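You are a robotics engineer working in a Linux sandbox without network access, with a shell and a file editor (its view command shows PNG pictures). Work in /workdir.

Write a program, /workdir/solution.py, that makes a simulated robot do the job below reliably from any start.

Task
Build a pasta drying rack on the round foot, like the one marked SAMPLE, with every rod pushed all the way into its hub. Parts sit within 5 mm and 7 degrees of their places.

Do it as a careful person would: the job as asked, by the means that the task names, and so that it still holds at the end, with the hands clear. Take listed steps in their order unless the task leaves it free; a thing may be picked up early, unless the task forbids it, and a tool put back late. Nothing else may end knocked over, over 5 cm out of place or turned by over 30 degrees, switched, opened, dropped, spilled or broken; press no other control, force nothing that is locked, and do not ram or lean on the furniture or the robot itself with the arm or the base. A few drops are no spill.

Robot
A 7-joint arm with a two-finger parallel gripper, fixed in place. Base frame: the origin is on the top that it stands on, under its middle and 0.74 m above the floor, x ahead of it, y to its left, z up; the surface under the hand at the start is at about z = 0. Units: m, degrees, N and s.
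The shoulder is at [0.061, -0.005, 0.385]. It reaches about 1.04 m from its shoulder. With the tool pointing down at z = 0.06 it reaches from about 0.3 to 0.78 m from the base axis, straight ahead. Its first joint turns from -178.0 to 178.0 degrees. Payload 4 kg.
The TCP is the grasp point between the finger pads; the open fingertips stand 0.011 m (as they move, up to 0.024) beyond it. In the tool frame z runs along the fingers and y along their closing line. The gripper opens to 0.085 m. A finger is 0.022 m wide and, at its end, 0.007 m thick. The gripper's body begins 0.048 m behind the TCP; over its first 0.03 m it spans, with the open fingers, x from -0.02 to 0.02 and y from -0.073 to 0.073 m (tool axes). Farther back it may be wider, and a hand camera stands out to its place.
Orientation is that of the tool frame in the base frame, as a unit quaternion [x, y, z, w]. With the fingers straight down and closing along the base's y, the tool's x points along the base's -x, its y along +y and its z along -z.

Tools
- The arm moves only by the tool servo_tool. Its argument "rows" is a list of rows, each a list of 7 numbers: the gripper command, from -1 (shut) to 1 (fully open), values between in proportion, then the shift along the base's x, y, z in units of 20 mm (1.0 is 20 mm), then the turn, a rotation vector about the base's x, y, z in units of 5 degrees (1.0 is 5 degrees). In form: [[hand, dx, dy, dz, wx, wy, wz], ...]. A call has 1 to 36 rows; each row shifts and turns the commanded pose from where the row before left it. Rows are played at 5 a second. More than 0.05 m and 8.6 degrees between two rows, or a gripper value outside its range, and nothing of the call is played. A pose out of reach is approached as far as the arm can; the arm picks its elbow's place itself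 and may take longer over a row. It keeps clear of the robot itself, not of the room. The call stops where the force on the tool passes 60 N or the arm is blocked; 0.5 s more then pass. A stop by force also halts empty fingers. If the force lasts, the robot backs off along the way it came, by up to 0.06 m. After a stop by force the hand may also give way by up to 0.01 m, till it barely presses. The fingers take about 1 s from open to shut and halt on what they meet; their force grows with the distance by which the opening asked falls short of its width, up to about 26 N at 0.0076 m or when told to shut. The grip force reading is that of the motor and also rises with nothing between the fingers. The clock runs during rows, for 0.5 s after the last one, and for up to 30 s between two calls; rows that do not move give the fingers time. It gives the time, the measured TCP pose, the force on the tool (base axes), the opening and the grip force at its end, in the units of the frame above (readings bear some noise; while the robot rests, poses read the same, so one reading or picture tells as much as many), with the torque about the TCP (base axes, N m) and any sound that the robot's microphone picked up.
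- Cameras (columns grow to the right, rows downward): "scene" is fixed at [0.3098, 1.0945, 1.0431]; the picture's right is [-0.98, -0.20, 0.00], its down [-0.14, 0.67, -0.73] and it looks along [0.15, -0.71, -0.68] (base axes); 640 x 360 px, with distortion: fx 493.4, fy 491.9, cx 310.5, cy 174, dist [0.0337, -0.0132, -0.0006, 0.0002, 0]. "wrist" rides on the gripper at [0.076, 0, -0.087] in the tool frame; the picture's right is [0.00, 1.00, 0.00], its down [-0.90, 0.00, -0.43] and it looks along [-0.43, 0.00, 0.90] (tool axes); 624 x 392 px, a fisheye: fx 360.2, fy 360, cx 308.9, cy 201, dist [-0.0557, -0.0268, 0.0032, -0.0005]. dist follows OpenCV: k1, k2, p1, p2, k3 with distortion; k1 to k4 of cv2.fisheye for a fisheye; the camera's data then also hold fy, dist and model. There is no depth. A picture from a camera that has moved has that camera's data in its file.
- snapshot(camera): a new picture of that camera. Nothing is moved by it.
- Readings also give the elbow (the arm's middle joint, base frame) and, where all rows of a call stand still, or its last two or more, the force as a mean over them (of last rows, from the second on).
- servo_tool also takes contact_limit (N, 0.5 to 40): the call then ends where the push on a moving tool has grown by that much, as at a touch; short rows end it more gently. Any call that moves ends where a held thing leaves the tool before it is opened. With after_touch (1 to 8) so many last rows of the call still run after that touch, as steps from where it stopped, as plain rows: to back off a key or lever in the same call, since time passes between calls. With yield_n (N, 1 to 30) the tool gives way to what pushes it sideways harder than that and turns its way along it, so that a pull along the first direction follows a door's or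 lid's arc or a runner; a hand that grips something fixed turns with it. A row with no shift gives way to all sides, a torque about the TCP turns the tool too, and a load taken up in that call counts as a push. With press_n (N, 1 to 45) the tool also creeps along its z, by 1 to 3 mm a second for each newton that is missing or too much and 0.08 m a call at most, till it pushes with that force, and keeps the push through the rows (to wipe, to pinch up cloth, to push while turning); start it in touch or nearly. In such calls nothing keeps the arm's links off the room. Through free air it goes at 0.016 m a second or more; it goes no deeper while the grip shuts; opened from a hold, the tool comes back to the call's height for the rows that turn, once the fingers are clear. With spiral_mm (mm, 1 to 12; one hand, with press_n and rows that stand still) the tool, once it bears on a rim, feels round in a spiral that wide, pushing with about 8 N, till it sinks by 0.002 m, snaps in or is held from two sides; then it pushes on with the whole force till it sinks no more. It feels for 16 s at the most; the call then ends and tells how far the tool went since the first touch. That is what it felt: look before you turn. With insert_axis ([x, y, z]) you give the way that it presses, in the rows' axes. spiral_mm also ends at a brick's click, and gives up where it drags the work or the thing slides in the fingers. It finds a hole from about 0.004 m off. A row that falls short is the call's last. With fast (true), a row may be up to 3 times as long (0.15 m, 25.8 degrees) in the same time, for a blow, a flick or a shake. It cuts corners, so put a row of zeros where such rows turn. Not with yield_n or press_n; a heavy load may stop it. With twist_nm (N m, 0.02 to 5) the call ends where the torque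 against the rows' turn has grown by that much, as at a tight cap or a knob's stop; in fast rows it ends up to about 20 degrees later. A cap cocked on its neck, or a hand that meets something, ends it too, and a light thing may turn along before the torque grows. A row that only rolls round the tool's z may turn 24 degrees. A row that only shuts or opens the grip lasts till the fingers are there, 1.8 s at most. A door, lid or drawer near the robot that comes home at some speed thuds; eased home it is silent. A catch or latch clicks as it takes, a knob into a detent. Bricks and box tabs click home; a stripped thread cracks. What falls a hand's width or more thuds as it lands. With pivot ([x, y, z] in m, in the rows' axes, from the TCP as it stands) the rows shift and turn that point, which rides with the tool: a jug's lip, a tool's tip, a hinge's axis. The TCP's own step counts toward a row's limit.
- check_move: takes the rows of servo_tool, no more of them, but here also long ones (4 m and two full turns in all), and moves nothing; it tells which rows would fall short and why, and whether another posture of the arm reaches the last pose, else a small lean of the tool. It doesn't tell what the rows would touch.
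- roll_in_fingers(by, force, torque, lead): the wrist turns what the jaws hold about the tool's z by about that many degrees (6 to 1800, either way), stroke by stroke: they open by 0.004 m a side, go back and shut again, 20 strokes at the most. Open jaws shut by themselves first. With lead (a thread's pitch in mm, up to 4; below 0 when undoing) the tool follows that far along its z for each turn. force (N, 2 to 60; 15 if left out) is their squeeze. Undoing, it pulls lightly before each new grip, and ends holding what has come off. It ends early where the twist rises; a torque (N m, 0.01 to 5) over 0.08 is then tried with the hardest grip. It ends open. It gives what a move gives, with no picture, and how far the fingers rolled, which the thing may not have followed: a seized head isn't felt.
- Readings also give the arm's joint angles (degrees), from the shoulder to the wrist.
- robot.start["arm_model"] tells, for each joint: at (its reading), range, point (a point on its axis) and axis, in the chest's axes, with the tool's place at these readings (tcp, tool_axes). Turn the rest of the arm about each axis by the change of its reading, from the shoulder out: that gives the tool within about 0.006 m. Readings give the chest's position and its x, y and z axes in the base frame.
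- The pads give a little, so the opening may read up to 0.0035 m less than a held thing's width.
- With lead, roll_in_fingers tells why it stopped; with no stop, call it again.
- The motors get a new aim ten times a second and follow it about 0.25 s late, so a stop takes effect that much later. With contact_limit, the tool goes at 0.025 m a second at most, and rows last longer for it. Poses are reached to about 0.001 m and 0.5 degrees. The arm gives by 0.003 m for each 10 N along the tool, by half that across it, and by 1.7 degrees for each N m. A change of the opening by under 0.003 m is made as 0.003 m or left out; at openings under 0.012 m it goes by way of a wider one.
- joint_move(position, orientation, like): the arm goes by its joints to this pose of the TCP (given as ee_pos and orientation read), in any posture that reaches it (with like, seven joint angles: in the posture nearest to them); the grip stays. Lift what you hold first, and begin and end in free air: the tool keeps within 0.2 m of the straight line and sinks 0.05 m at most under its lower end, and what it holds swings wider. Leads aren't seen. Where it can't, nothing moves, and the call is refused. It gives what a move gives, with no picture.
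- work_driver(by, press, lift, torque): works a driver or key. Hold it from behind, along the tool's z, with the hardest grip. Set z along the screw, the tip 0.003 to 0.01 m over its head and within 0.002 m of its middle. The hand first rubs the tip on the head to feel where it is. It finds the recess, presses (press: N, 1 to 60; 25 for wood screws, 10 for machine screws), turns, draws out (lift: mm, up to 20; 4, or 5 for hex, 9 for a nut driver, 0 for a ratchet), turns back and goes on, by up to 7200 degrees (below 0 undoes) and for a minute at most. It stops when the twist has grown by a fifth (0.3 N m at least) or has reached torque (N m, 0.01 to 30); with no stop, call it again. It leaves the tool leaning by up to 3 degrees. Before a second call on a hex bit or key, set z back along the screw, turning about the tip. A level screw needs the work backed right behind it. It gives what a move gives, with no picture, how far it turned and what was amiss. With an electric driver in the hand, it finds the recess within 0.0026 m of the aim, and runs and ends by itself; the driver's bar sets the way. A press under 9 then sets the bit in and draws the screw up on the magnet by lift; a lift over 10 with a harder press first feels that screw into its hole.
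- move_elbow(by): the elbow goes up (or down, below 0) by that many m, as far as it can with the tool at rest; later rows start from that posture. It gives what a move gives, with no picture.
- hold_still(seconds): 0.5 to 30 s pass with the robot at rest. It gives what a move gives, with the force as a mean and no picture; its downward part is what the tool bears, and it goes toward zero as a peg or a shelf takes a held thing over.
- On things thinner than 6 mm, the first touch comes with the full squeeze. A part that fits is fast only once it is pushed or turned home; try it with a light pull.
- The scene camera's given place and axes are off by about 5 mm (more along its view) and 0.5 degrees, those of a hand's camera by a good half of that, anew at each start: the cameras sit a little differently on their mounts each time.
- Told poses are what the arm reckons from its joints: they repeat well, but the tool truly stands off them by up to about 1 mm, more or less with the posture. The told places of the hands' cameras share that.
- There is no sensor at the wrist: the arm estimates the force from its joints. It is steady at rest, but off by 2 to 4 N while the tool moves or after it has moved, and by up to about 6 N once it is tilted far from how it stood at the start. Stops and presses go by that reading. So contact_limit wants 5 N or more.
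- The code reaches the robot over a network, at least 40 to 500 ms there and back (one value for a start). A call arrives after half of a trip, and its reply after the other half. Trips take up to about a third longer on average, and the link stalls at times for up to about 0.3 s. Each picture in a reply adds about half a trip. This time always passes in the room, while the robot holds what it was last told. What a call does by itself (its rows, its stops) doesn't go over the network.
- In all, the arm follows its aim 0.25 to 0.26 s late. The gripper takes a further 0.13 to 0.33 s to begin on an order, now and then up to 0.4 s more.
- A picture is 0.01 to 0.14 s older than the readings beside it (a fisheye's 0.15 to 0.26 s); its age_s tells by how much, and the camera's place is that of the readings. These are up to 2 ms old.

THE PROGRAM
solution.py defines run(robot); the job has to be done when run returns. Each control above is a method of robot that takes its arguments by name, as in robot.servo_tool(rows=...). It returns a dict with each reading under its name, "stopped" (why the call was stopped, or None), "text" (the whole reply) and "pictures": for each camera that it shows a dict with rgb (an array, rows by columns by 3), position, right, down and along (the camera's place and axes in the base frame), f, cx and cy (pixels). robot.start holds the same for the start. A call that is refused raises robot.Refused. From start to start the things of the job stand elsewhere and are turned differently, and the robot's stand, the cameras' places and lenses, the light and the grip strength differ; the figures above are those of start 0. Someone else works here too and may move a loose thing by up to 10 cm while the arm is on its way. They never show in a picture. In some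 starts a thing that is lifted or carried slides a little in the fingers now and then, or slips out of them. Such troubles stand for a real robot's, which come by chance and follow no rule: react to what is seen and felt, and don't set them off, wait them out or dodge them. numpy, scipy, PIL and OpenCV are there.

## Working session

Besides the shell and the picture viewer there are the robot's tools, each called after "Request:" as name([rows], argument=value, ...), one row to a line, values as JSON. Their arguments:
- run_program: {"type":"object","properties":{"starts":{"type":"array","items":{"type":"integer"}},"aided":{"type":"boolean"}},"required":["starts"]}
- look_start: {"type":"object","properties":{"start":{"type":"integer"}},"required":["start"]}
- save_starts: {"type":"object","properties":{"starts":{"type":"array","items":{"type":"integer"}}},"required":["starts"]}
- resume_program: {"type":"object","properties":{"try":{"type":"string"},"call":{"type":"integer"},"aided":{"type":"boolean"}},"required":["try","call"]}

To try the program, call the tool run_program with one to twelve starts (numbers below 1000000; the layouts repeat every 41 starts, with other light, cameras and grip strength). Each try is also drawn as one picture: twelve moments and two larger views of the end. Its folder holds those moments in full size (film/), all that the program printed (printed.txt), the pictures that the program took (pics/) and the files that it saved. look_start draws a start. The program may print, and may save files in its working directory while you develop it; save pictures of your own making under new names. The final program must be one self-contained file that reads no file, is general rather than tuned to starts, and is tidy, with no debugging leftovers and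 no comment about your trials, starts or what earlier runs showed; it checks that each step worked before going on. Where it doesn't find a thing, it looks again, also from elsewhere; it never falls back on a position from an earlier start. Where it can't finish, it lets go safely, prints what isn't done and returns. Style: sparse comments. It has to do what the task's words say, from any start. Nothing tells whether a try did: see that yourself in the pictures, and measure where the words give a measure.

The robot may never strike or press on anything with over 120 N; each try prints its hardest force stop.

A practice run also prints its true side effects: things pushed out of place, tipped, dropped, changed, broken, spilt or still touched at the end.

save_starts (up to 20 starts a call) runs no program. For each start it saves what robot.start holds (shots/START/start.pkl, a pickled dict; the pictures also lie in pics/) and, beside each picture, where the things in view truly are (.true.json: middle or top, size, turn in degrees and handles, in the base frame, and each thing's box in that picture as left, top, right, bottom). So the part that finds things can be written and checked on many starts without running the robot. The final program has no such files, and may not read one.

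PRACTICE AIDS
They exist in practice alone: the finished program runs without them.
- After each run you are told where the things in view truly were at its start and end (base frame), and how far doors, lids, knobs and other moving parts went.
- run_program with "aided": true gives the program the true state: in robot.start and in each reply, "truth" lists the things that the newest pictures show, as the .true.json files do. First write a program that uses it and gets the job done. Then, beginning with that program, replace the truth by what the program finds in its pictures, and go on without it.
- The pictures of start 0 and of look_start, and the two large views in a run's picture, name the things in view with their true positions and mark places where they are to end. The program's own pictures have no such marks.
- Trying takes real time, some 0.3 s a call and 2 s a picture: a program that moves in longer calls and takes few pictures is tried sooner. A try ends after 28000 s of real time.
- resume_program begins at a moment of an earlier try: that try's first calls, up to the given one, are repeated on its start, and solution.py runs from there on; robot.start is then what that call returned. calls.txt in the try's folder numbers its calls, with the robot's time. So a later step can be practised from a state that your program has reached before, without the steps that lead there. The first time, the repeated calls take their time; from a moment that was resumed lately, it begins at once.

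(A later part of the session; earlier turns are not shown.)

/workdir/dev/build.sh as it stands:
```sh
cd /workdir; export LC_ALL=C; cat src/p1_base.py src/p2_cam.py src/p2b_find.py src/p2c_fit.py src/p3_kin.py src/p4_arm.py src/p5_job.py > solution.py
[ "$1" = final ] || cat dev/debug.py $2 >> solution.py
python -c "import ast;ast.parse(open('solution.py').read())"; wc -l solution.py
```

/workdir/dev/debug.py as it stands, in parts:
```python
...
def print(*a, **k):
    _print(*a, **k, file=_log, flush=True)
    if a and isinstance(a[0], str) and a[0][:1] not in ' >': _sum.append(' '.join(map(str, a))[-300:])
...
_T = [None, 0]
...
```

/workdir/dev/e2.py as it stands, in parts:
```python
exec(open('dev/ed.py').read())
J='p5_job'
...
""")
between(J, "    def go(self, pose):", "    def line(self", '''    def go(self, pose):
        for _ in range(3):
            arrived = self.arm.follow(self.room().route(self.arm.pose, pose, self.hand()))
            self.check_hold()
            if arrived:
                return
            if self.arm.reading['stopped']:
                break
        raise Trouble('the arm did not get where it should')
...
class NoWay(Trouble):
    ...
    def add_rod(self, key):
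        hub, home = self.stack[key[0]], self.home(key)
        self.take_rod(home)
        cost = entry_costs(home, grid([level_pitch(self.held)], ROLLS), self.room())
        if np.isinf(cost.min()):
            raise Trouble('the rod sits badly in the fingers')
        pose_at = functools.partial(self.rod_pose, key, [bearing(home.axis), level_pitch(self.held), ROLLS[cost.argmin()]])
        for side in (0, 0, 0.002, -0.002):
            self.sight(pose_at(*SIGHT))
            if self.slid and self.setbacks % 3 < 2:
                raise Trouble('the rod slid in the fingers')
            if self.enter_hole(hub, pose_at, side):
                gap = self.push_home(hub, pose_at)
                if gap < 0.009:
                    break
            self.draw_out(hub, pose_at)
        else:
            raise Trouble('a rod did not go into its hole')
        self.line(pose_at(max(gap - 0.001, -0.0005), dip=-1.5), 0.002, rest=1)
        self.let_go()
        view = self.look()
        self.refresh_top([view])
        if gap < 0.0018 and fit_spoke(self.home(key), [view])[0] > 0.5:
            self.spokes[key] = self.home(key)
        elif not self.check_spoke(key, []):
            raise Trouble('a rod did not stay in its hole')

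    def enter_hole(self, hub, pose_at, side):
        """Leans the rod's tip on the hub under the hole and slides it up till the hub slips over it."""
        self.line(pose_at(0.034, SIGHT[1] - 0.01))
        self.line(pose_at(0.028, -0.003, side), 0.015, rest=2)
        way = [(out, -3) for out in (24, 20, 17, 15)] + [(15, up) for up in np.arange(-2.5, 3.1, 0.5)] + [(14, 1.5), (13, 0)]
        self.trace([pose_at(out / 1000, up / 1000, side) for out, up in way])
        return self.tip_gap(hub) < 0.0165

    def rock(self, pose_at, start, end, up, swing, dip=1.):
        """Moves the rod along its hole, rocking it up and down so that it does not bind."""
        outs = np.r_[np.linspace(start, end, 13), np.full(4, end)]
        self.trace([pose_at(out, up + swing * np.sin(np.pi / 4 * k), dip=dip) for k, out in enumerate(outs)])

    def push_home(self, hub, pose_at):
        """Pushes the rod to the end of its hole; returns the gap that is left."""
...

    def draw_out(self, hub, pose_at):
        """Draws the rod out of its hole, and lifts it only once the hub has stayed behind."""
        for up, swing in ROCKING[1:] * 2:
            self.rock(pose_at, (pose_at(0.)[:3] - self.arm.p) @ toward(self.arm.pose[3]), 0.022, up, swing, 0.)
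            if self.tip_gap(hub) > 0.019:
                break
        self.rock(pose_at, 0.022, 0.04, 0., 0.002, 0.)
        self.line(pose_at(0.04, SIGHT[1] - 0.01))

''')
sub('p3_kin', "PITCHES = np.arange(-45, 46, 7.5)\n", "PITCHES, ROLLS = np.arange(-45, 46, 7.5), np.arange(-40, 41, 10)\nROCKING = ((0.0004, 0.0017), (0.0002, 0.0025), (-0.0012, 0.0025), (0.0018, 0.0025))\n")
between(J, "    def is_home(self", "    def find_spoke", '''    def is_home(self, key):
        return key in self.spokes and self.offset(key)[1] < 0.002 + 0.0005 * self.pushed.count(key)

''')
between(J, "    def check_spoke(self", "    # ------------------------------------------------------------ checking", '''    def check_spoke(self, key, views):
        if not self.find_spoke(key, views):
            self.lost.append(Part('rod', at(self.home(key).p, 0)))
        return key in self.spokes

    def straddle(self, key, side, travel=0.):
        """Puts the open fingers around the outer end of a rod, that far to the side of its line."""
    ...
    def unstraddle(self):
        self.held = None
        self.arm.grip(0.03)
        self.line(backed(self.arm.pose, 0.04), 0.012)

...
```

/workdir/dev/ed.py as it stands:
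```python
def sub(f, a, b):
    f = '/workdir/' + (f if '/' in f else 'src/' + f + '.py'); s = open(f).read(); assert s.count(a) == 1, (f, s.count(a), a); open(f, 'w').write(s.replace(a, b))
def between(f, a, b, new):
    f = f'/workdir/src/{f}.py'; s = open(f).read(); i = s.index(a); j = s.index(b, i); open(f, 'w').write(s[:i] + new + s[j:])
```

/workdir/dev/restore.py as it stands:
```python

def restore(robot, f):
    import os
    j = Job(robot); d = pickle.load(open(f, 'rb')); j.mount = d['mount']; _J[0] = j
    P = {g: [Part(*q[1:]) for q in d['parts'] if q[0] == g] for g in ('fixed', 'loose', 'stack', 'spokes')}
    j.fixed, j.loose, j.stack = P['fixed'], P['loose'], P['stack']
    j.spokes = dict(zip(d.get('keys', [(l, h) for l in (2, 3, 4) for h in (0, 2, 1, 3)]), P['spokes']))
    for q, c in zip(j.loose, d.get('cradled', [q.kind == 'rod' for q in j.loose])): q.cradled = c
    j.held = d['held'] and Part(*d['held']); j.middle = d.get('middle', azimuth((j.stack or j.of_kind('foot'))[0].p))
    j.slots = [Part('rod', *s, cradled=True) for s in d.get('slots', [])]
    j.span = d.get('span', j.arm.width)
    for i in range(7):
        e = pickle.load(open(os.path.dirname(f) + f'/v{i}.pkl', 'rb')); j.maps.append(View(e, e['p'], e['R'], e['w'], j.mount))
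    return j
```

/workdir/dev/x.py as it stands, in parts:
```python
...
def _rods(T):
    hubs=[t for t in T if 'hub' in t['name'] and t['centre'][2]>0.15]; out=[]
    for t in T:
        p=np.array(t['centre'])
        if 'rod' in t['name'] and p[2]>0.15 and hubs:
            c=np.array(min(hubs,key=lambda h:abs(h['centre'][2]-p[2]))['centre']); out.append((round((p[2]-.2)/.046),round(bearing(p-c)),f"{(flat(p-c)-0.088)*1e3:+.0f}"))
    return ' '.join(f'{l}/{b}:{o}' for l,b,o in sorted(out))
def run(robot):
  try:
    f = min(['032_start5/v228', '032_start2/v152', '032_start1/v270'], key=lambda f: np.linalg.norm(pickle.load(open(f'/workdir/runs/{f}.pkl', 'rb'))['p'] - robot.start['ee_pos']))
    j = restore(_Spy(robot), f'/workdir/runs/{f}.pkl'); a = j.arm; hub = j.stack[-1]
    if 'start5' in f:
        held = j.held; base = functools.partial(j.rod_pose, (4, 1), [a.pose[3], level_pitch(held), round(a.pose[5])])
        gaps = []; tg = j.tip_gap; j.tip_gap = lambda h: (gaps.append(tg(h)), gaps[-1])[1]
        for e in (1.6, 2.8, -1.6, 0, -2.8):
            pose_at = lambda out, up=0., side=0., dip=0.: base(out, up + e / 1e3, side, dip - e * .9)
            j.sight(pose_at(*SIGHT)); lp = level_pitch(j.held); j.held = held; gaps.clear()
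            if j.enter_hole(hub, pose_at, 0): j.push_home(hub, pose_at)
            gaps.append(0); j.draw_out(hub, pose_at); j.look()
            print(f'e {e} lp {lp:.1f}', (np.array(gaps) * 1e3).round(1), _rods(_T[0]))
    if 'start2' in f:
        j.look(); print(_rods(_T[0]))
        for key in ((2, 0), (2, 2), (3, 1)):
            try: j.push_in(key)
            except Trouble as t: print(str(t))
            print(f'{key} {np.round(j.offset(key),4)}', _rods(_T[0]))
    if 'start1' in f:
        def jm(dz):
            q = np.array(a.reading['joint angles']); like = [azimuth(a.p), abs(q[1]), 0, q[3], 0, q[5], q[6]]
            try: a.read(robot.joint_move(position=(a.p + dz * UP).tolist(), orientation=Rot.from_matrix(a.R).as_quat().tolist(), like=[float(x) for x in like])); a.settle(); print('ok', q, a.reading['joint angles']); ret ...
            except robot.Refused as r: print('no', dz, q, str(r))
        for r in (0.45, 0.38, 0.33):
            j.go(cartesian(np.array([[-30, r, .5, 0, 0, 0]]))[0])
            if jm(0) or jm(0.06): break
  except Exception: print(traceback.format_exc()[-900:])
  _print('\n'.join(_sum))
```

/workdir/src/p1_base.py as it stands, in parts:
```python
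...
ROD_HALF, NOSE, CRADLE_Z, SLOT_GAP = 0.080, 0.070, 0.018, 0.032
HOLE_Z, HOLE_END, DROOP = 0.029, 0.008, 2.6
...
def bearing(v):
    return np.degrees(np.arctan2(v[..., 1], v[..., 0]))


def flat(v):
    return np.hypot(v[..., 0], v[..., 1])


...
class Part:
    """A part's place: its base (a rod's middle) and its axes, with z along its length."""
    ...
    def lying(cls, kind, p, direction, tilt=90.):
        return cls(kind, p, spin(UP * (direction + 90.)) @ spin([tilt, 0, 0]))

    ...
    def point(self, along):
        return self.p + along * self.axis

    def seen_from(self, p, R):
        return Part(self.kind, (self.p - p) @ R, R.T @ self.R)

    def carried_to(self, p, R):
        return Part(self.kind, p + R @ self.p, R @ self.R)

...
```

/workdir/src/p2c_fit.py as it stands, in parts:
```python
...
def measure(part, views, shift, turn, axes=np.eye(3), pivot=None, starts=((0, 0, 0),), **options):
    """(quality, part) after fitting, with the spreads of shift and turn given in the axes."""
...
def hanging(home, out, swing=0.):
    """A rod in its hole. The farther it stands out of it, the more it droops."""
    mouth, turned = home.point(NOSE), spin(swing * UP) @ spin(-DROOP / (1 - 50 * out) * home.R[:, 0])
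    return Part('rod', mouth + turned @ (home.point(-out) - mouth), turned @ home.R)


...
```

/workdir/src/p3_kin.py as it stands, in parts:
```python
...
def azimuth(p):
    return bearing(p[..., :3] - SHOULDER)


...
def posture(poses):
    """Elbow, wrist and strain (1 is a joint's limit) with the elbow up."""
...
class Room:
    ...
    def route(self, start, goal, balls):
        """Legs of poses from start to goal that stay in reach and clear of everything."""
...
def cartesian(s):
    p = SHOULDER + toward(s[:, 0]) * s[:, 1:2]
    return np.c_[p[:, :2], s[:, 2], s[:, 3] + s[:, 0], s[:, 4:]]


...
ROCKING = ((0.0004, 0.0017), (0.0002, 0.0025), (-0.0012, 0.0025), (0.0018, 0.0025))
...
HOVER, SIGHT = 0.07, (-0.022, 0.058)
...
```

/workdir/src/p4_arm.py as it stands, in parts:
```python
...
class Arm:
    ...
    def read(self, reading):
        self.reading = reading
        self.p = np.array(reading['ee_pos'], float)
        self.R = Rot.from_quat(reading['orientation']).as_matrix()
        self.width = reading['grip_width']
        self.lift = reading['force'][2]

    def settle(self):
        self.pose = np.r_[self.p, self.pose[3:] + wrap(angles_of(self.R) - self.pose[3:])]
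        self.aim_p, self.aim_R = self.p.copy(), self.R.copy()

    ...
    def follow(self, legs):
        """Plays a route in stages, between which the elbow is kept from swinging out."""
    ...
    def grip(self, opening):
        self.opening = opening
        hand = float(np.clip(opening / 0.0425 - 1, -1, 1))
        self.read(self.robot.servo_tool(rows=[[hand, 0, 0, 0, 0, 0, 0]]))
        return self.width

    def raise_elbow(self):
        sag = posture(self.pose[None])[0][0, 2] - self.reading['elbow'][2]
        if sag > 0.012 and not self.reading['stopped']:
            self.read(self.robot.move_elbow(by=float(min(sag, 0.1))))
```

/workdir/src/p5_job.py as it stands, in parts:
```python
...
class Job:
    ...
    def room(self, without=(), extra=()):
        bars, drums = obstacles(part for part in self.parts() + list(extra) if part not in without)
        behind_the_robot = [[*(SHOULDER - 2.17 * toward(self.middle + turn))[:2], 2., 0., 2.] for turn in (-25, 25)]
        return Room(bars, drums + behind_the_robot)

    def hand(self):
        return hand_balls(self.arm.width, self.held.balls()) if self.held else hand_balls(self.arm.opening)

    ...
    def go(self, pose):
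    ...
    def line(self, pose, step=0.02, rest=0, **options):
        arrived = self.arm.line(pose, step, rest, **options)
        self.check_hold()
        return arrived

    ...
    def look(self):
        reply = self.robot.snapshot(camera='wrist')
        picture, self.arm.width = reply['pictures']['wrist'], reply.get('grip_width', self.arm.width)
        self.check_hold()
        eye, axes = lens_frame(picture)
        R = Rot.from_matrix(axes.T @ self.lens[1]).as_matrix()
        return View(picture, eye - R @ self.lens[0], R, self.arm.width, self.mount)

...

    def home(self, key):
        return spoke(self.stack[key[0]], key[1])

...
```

Request:
resume_program(try="032_start1", call=939, aided=true)

```text
start 1: the program ran to its end; ended at 2055 s after 3 calls; force stops 0; side effects: none; picture: runs/035_start1/film.png
truly, at the start (base frame, m): round rack foot middle [0.387, -0.076, 0.02], turned 114.0 degrees; rack post middle [0.337, -0.271, 0.083], turned -19.0 degrees; rack hub middle [0.634, -0.057, 0.031], turned -29.0 degrees; drying rod middle [0.583, -0.396, 0.018], turned 104.0 degrees; drying rod middle [0.575, -0.367, 0.018], turned 104.0 degrees; drying rod middle [0.568, -0.336, 0.018], turned 104.0 degrees; drying rod middle [0.56, -0.304, 0.018], turned 104.0 degrees; rack hub middle [0.542, -0.057, 0.031], turned -160.0 degrees; drying rod middle [0.553, -0.273, 0.018], turned 104.0 degrees; drying rod middle [0.545, -0.242, 0.018], turned 104.0 degrees; drying rod middle [0.516, 0.167, 0.018], turned 121.0 degrees; drying rod middle [0.5, 0.194, 0.018], turned 121.0 degrees; rack hub middle [0.337, 0.079, 0.031], turned 38.0 degrees; drying rod middle [0.483, 0.222, 0.018], turned 121.0 degrees; drying rod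 middle [0.466, 0.249, 0.018], turned 121.0 degrees; drying rod middle [0.45, 0.276, 0.018], turned 121.0 degrees
truly, at the end (base frame, m): round rack foot middle [0.43, -0.135, 0.02], turned 118.0 degrees; rack post middle [0.431, -0.135, 0.107], turned -62.0 degrees; rack hub middle [0.431, -0.135, 0.25], turned -32.0 degrees; drying rod middle [0.356, -0.089, 0.246], turned -121.0 degrees; drying rod middle [0.505, -0.184, 0.246], turned -122.0 degrees; drying rod middle [0.353, -0.177, 0.2], turned 119.0 degrees; drying rod middle [0.509, -0.094, 0.2], turned -61.0 degrees; rack hub middle [0.431, -0.135, 0.205], turned 28.0 degrees; drying rod middle [0.387, -0.059, 0.2], turned -150.0 degrees; drying rod middle [0.475, -0.211, 0.2], turned -147.0 degrees; drying rod middle [0.481, -0.062, 0.246], turned -35.0 degrees; drying rod middle [0.382, -0.209, 0.246], turned 145.0 degrees; rack hub middle [0.431, -0.135, 0.296], turned -2.0 degrees; drying rod middle [0.52, -0.138, 0.292], turned 90.0 degrees; drying rod middle [0.343, -0.133, 0.293], turned 89.0 degrees; drying rod middle [0.435, -0.047, 0.292], turned -2.0 degrees
ok [125.  -21.  144.5  67.2  12.2  95.4  -7.2] [-34.6, 19.4, -7.4, 65.8, 2.9, 95.0, -1.7]
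```

```bash
cd /workdir && cat > dev/e3.py <<'E'
exec(open('dev/ed.py').read())
J='p5_job'
between(J, "    def draw_out(self", "    def home(self", '''    def draw_out(self, hub, pose_at):
        """Draws the rod out of its hole, and lifts it only if the hub has stayed behind; tells whether it has."""
        for up, swing in ROCKING[1:]:
            self.line(pose_at(0.013), 0.002)
            self.rock(pose_at, 0.013, 0.026, up, swing, 0.)
            if self.tip_gap(hub, 0.6) > 0.02:
                self.line(pose_at(0.04), 0.005)
                return self.line(pose_at(0.04, SIGHT[1] - 0.01))
        return False

    def tip_gap(self, hub, needed=0.3):
        """How far the held rod's tip is from the end of its hole, going by where the hub is seen."""
        view = self.look()
        rod = self.held.carried_to(view.p, view.R)
        axes = Part.lying('rod', rod.p, bearing(rod.axis)).R
        gap = (hub.p - rod.point(ROD_HALF)) @ axes[:, 2] - HOLE_END
        starts = [(0, 0, z) for z in sorted(np.arange(0, 0.022, 0.003) - gap, key=abs)] + [(x, 0, 0.004) for x in (-0.003, 0.003)]
        quality, found = measure(hub, [view], [0.005, 0, 0.01], [0, 0, 0], axes, starts=starts)
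        return gap + (found.p - hub.p) @ axes[:, 2] if quality > needed else np.inf

''')
sub(J, '''            if self.enter_hole(hub, pose_at, side):
                gap = self.push_home(hub, pose_at)
                if gap < 0.009:
                    break
            self.draw_out(hub, pose_at)
''', '''            gap = self.push_home(hub, pose_at) if self.enter_hole(hub, pose_at, side) else np.inf
            if gap < 0.009 or not self.draw_out(hub, pose_at):
                break
''')
sub(J, "pose_at(max(gap - 0.001, -0.0005), dip=-1.5)", "pose_at(np.clip(gap - 0.001, -0.0005, 0.012), dip=-1.5)")
sub('p4_arm', '''    def raise_elbow(self):
        sag = posture(self.pose[None])[0][0, 2] - self.reading['elbow'][2]
        if sag > 0.012 and not self.reading['stopped']:
            self.read(self.robot.move_elbow(by=float(min(sag, 0.1))))
''', '''    def raise_elbow(self):
        sag = posture(self.pose[None])[0][0, 2] - self.reading['elbow'][2]
        if sag > 0.012 and not self.reading['stopped']:
            self.read(self.robot.move_elbow(by=float(min(sag, 0.1))))

    def wound_up(self):
        return abs(self.reading['joint angles'][2]) > 75

    def unwind(self):
        """Brings the shoulder's joints back to their usual posture, with the hand where it is."""
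        q = self.reading['joint angles']
        like = [float(azimuth(self.p)), abs(q[1]), 0., q[3], 0., q[5], q[6]]
        with contextlib.suppress(self.robot.Refused):
            self.read(self.robot.joint_move(position=self.reading['ee_pos'], orientation=self.reading['orientation'], like=like))
            self.settle()
''')
sub(J, '''    def go(self, pose):
        for _ in range(3):
''', '''    def go(self, pose):
        for _ in range(3):
            if self.arm.wound_up() and not self.held:
                aloft = cartesian(np.array([[azimuth(self.arm.p), 0.4, 0.55, 0, 0, 0]]))[0]
                self.arm.follow(self.room().route(self.arm.pose, aloft, self.hand()))
                if self.arm.p[2] > 0.5:
                    self.arm.unwind()
''')
s=open('dev/x.py').read()
i=s.index("        for key in ((2, 0)"); k=s.index("    if 'start1' in f")
s=s[:i]+'''        def true_out(key):
            h = j.home(key); t = min([t for t in _T[0] if 'rod' in t['name']], key=lambda t: np.linalg.norm(t['centre'] - h.p)); return max(flat(np.array(t['centre']) - [.535, -.095, 0]) - .088, 0)
        def move(key, end, swing, dip, up=0):
            out = true_out(key); j.spokes[key] = hanging(j.home(key), out); j.straddle(key, 0., .01); a.grip(0)
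            j.held, j.span = hanging(j.home(key), out).seen_from(a.p, a.R), .012
            pose_at = functools.partial(j.rod_pose, key, a.pose[3:])
            j.line(pose_at(out, up, dip=dip), 0.002); j.rock(pose_at, out, end, up, swing, dip); j.look(); mid = _rods(_T[0])[:40]; lean = [t['tilt'] for t in _T[0] if 'post' in t['name']]
            j.line(pose_at(max(end, -.001), dip=-2.), 0.002, rest=1); j.unstraddle(); j.look()
            print(f'{end} {swing} {dip} {up}', mid, lean, '=>', _rods(_T[0])[:40])
        for swing, dip, up in ((0, 1, 0), (0, 0, 0), (.0015, 0, 0), (0, -1, 0), (.003, -.5, 0)):
            move((2, 0), -.003, swing, dip, up)
            if true_out((2, 0)) < .004: move((2, 0), .008, .001, 0)
'''+s[k:]
open('dev/x.py','w').write(s)
E
python dev/e3.py; bash dev/build.sh dbg dev/x.py
```

```text
1930 solution.py
```

Request:
resume_program(try="032_start2", call=541, aided=true)

```text
start 2: the program ran to its end; ended at 1086 s after 107 calls; force stops 0; side effects: none; picture: runs/036_start2/film.png
truly, at the start (base frame, m): round rack foot middle [0.535, -0.095, 0.02], turned 119.0 degrees; rack post middle [0.387, -0.299, 0.083], turned -174.0 degrees; rack hub middle [0.228, 0.108, 0.031], turned -103.0 degrees; drying rod middle [0.516, -0.522, 0.018], turned 72.0 degrees; drying rod middle [0.525, -0.493, 0.018], turned 72.0 degrees; drying rod middle [0.535, -0.463, 0.018], turned 72.0 degrees; drying rod middle [0.545, -0.432, 0.018], turned 72.0 degrees; rack hub middle [0.336, -0.081, 0.031], turned 155.0 degrees; drying rod middle [0.554, -0.402, 0.018], turned 72.0 degrees; drying rod middle [0.564, -0.371, 0.018], turned 72.0 degrees; drying rod middle [0.546, 0.166, 0.018], turned 106.0 degrees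; drying rod middle [0.538, 0.197, 0.018], turned 106.0 degrees; rack hub middle [0.665, 0.041, 0.031], turned 78.0 degrees; drying rod middle [0.529, 0.227, 0.018], turned 106.0 degrees; drying rod middle [0.52, 0.258, 0.018], turned 106.0 degrees; drying rod middle [0.512, 0.289, 0.018], turned 106.0 degrees
truly, at the end (base frame, m): round rack foot middle [0.535, -0.095, 0.02], turned 119.0 degrees; rack post middle [0.535, -0.095, 0.107], turned 120.0 degrees; rack hub middle [0.534, -0.094, 0.297], turned 90.0 degrees; drying rod middle [0.491, -0.171, 0.246], turned -29.0 degrees; drying rod middle [0.525, -0.493, 0.018], turned 72.0 degrees; drying rod middle [0.536, -0.282, 0.006], turned -107.0 degrees; drying rod middle [0.61, -0.14, 0.246], turned 55.0 degrees; rack hub middle [0.535, -0.094, 0.251], turned 60.0 degrees; drying rod middle [0.611, -0.05, 0.2], turned -59.0 degrees; drying rod middle [0.582, -0.171, 0.2], turned -146.0 degrees; drying rod middle [0.487, -0.012, 0.197], turned 29.0 degrees; drying rod middle [0.456, -0.135, 0.2], turned 116.0 degrees; rack hub middle [0.535, -0.094, 0.205], turned -150.0 degrees; drying rod middle [0.459, -0.048, 0.246], turned 58.0 degrees; drying rod middle [0.577, -0.017, 0.246], turned -28.0 degrees; drying rod middle [0.512, 0.289, 0.018], turned 106.0 degrees
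0/-155:+1 0/-60:+1 0/29:+0 0/116:+6 1/-121:+1 1/-32:-0 1/58:-0 1/148:+1
-0.003 0 1 0 0/-153:+1 0/-58:+1 0/30:-0 0/120:+1 1/-1 [1] => 0/-153:+1 0/-58:+1 0/31:+0 0/120:+1 1/-1
0.008 0.001 0 0 0/-153:-0 0/-58:+2 0/30:+1 0/120:+7 1/-3 [0] => 0/-153:-0 0/-58:+2 0/30:+1 0/120:+8 1/-1
-0.003 0 0 0 0/-153:+1 0/-58:+2 0/30:-0 0/120:-0 1/-1 [1] => 0/-153:+1 0/-58:+1 0/31:+0 0/120:+1 1/-1
0.008 0.001 0 0 0/-152:+0 0/-57:+1 0/31:+0 0/120:+7 1/-3 [0] => 0/-152:+0 0/-57:+1 0/31:+0 0/120:+7 1/-1
-0.003 0.0015 0 0 0/-152:+0 0/-58:+2 0/31:+0 0/120:+1 1/-1 [1] => 0/-153:+1 0/-58:+1 0/31:+0 0/120:+1 1/-1
0.008 0.001 0 0 0/-153:+1 0/-58:+1 0/31:+0 0/120:+8 1/-3 [0] => 0/-153:+1 0/-58:+1 0/31:+0 0/120:+8 1/-1
-0.003 0 -1 0 0/-152:+0 0/-58:+2 0/31:+0 0/120:-0 1/-1 [1] => 0/-152:+0 0/-57:+1 0/31:+0 0/121:+0 1/-1
0.008 0.001 0 0 0/-153:+1 0/-58:+1 0/31:+0 0/120:+9 1/-3 [0] => 0/-153:+1 0/-58:+1 0/31:+0 0/121:+8 1/-1
-0.003 0.003 -0.5 0 0/-152:+1 0/-58:+2 0/31:+0 0/120:-0 1/-3 [1] => 0/-153:+1 0/-58:+2 0/31:+0 0/121:+0 1/-1
0.008 0.001 0 0 0/-153:+1 0/-59:+2 0/30:-0 0/120:+8 1/-3 [0] => 0/-153:+1 0/-59:+2 0/30:-0 0/120:+7 1/-1
```

```bash
cd /workdir && wc -l src/* && cat src/p1_base.py src/p4_arm.py
```

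```text
  133 src/p1_base.py
   78 src/p2_cam.py
  143 src/p2b_find.py
  225 src/p2c_fit.py
  289 src/p3_kin.py
   86 src/p4_arm.py
  858 src/p5_job.py
 1812 total
"""Builds the pasta drying rack: post, three hubs with four rods each, and the knob.

A pose is (x, y, z, heading, pitch, roll). Heading is where the camera's side of the hand
faces, pitch tips the fingers that way, and roll leans the hand about the heading.
"""
import contextlib
import functools
import itertools

import cv2
import numpy as np
from scipy import ndimage
from scipy.spatial.transform import Rotation as Rot

UP = np.array([0., 0., 1.])
FLIP = np.diag([1., -1., -1.])

ORDER = ('foot', 'post', 'hub', 'hub', 'hub', 'knob')
PEG_HALF, PEG_H = 0.0075, 0.014
RADIUS = {'foot': 0.082, 'post': 0.020, 'hub': 0.028, 'knob': 0.016, 'rod': 0.006}
HEIGHT = {'foot': 0.0245, 'post': 0.150, 'hub': 0.046, 'knob': 0.042}
MIDDLE = {'foot': 0.012, 'post': 0.080, 'hub': 0.023, 'knob': 0.020, 'rod': 0.}
RESTING_TILTS = {'foot': (0,), 'post': (0, 90), 'hub': (0, 90, 146, 180), 'knob': (0, 90, 180), 'rod': (90,)}
PEG_TURN = {'foot': 0., 'post': 0., 'hub': 30.}
PROFILE = {
    'foot': [(0, 0), (0.082, 0), (0.082, 0.018), (0.076, 0.0245), (0, 0.0245)],
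    'post': [(0, 0), (0.02, 0), (0.02, 0.016), (0.0138, 0.034), (0.0138, 0.129), (0.02, 0.143), (0.02, 0.15), (0, 0.15)],
    'hub': [(0, 0), (0.0278, 0), (0.0278, 0.0458), (0, 0.0458)],
    'knob': [(0, 0), (0.016, 0), (0.016, 0.028), (0.011, 0.037), (0, 0.042)],
    'rod': [(0, -0.08), (0.0048, -0.08), (0.006, -0.0782), (0.006, 0.0782), (0.0048, 0.08), (0, 0.08)]}
SHAFT_R = 0.014
ROD_HALF, NOSE, CRADLE_Z, SLOT_GAP = 0.080, 0.070, 0.018, 0.032
HOLE_Z, HOLE_END, DROOP = 0.029, 0.008, 2.6


class Trouble(Exception):
    """A step could not be done."""


class NoWay(Trouble):
    """The arm cannot get to a place."""


def unit(v):
    return v / np.linalg.norm(v, axis=-1, keepdims=True)


def dot(a, b):
    return np.sum(a * b, axis=-1)


def toward(degrees):
    a = np.radians(degrees)
    return np.stack([np.cos(a), np.sin(a), 0 * a], -1)


def bearing(v):
    return np.degrees(np.arctan2(v[..., 1], v[..., 0]))


def flat(v):
    return np.hypot(v[..., 0], v[..., 1])


def wrap(a, period=360.):
    return (a + period / 2) % period - period / 2


def at(p, z):
    return np.array([p[0], p[1], z])


def spin(rotvec):
    return Rot.from_rotvec(rotvec, degrees=True).as_matrix()


def grid(*axes):
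    return np.array(list(itertools.product(*axes)), float)


class Part:
    """A part's place: its base (a rod's middle) and its axes, with z along its length."""

    def __init__(self, kind, p, R=np.eye(3), cradled=False):
        self.kind, self.p, self.R, self.cradled = kind, p, R, cradled

    @classmethod
    def standing(cls, kind, p, yaw=0.):
        return cls(kind, p, spin(UP * yaw))

    @classmethod
    def lying(cls, kind, p, direction, tilt=90.):
        return cls(kind, p, spin(UP * (direction + 90.)) @ spin([tilt, 0, 0]))

    @classmethod
    def resting(cls, kind, spot, direction, tilt):
        """The part with its middle over the spot and its lowest point at the spot's height."""
        part = cls.lying(kind, spot, direction, tilt)
        r, z = np.array(PROFILE[kind] + ([(PEG_HALF, HEIGHT[kind] + PEG_H)] if kind in PEG_TURN else [])).T
        part.p = spot + at(-MIDDLE[kind] * part.axis, (r * flat(part.axis) - z * part.axis[2]).max())
        return part

    @property
    def yaw(self):
        return bearing(self.R[:, 0])

    @property
    def axis(self):
        return self.R[:, 2]

    @property
    def upright(self):
        return self.kind != 'rod' and self.axis[2] > 0.993

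    @property
    def middle(self):
        return self.point(MIDDLE[self.kind])

    def point(self, along):
        return self.p + along * self.axis

    def seen_from(self, p, R):
        return Part(self.kind, (self.p - p) @ R, R.T @ self.R)

    def carried_to(self, p, R):
        return Part(self.kind, p + R @ self.p, R @ self.R)

    def balls(self):
        if self.kind == 'foot':
            return np.c_[self.point(0.012) + 0.066 * toward(np.arange(0, 360, 20.)) @ self.R.T, np.full(18, 0.018)]
        along, r = {'rod': (np.linspace(-0.074, 0.074, 13), 0.008), 'post': (np.linspace(0.012, 0.148, 8), 0.023),
                    'hub': ([0.023], 0.036), 'knob': ([0.019], 0.024)}[self.kind]
        return np.array([[*self.point(z), r] for z in along])


# ---------------------------------------------------------------- the arm

class Arm:
    """Moves the hand and keeps track of the pose that it was last told."""

    def __init__(self, robot):
        self.robot = robot
        self.read(robot.start)
        self.opening = 0. if self.reading['finger_force'] > 8 else min(self.width, 0.085)
        self.pose = np.r_[self.p, azimuth(self.p) + self.reading['joint angles'][6], 0, 0]
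        self.settle()

    def read(self, reading):
        self.reading = reading
        self.p = np.array(reading['ee_pos'], float)
        self.R = Rot.from_quat(reading['orientation']).as_matrix()
        self.width = reading['grip_width']
        self.lift = reading['force'][2]

    def settle(self):
        self.pose = np.r_[self.p, self.pose[3:] + wrap(angles_of(self.R) - self.pose[3:])]
        self.aim_p, self.aim_R = self.p.copy(), self.R.copy()

    def play(self, poses, rest=0, **options):
        """Plays one row for each pose; tells whether the hand got to the last."""
        poses = np.vstack([poses] + [poses[-1]] * rest)
        poses[:, 3] = self.pose[3] + wrap(np.diff(poses[:, 3], prepend=self.pose[3])).cumsum()
        p = np.vstack([self.aim_p, poses[:, :3]])
        R = np.concatenate([[self.aim_R], frames(poses)])
        turns = Rot.from_matrix(R[1:] @ R[:-1].transpose(0, 2, 1)).as_rotvec(degrees=True)
        hand = np.full(len(poses), np.clip(self.opening / 0.0425 - 1, -1, 1))
        rows = np.c_[hand, np.diff(p, axis=0) / 0.02, turns / 5].round(6)
        for i in range(0, len(rows), 36):
            self.read(self.robot.servo_tool(rows=rows[i:i + 36].tolist(), **options))
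            k = min(i + 36, len(rows))
            self.pose, self.aim_p, self.aim_R = poses[k - 1], p[k], R[k]
            miss = Rot.from_matrix(self.R @ R[k].T).as_rotvec(degrees=True)
            if self.reading['stopped'] or np.linalg.norm(self.p - p[k]) > 0.012 or np.linalg.norm(miss) > 3:
                self.settle()
                return False
        if rest and not options:
            self.aim_p = self.aim_p + 0.3 * (self.p - self.aim_p)
            self.aim_R = spin(0.3 * miss) @ self.aim_R
        return True

    def line(self, goal, step=0.02, rest=0, **options):
        goal = np.array(goal, float)
        goal[3] = self.pose[3] + wrap(goal[3] - self.pose[3])
        d = goal - self.pose
        n = int(max(np.linalg.norm(d[:3]) / step, np.abs(d[3:]).sum() / 6)) + 1
        return self.play(np.linspace(self.pose, goal, n + 1)[1:], rest, **options)

    def follow(self, legs):
        """Plays a route in stages, between which the elbow is kept from swinging out."""
        poses = np.vstack([np.vstack([leg[::-2][::-1], leg[-1]]) for leg in legs] or [self.pose])
        stages = np.array_split(poses, len(poses) // 16 + 1)
        for stage in stages:
            arrived = self.play(stage, rest=int(stage is stages[-1]))
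            self.raise_elbow()
            if not arrived:
                return False
        return True

    def grip(self, opening):
        self.opening = opening
        hand = float(np.clip(opening / 0.0425 - 1, -1, 1))
        self.read(self.robot.servo_tool(rows=[[hand, 0, 0, 0, 0, 0, 0]]))
        return self.width

    def raise_elbow(self):
        sag = posture(self.pose[None])[0][0, 2] - self.reading['elbow'][2]
        if sag > 0.012 and not self.reading['stopped']:
            self.read(self.robot.move_elbow(by=float(min(sag, 0.1))))

    def wound_up(self):
        return abs(self.reading['joint angles'][2]) > 75

    def unwind(self):
        """Brings the shoulder's joints back to their usual posture, with the hand where it is."""
        q = self.reading['joint angles']
        like = [float(azimuth(self.p)), abs(q[1]), 0., q[3], 0., q[5], q[6]]
        with contextlib.suppress(self.robot.Refused):
            self.read(self.robot.joint_move(position=self.reading['ee_pos'], orientation=self.reading['orientation'], like=like))
            self.settle()
```

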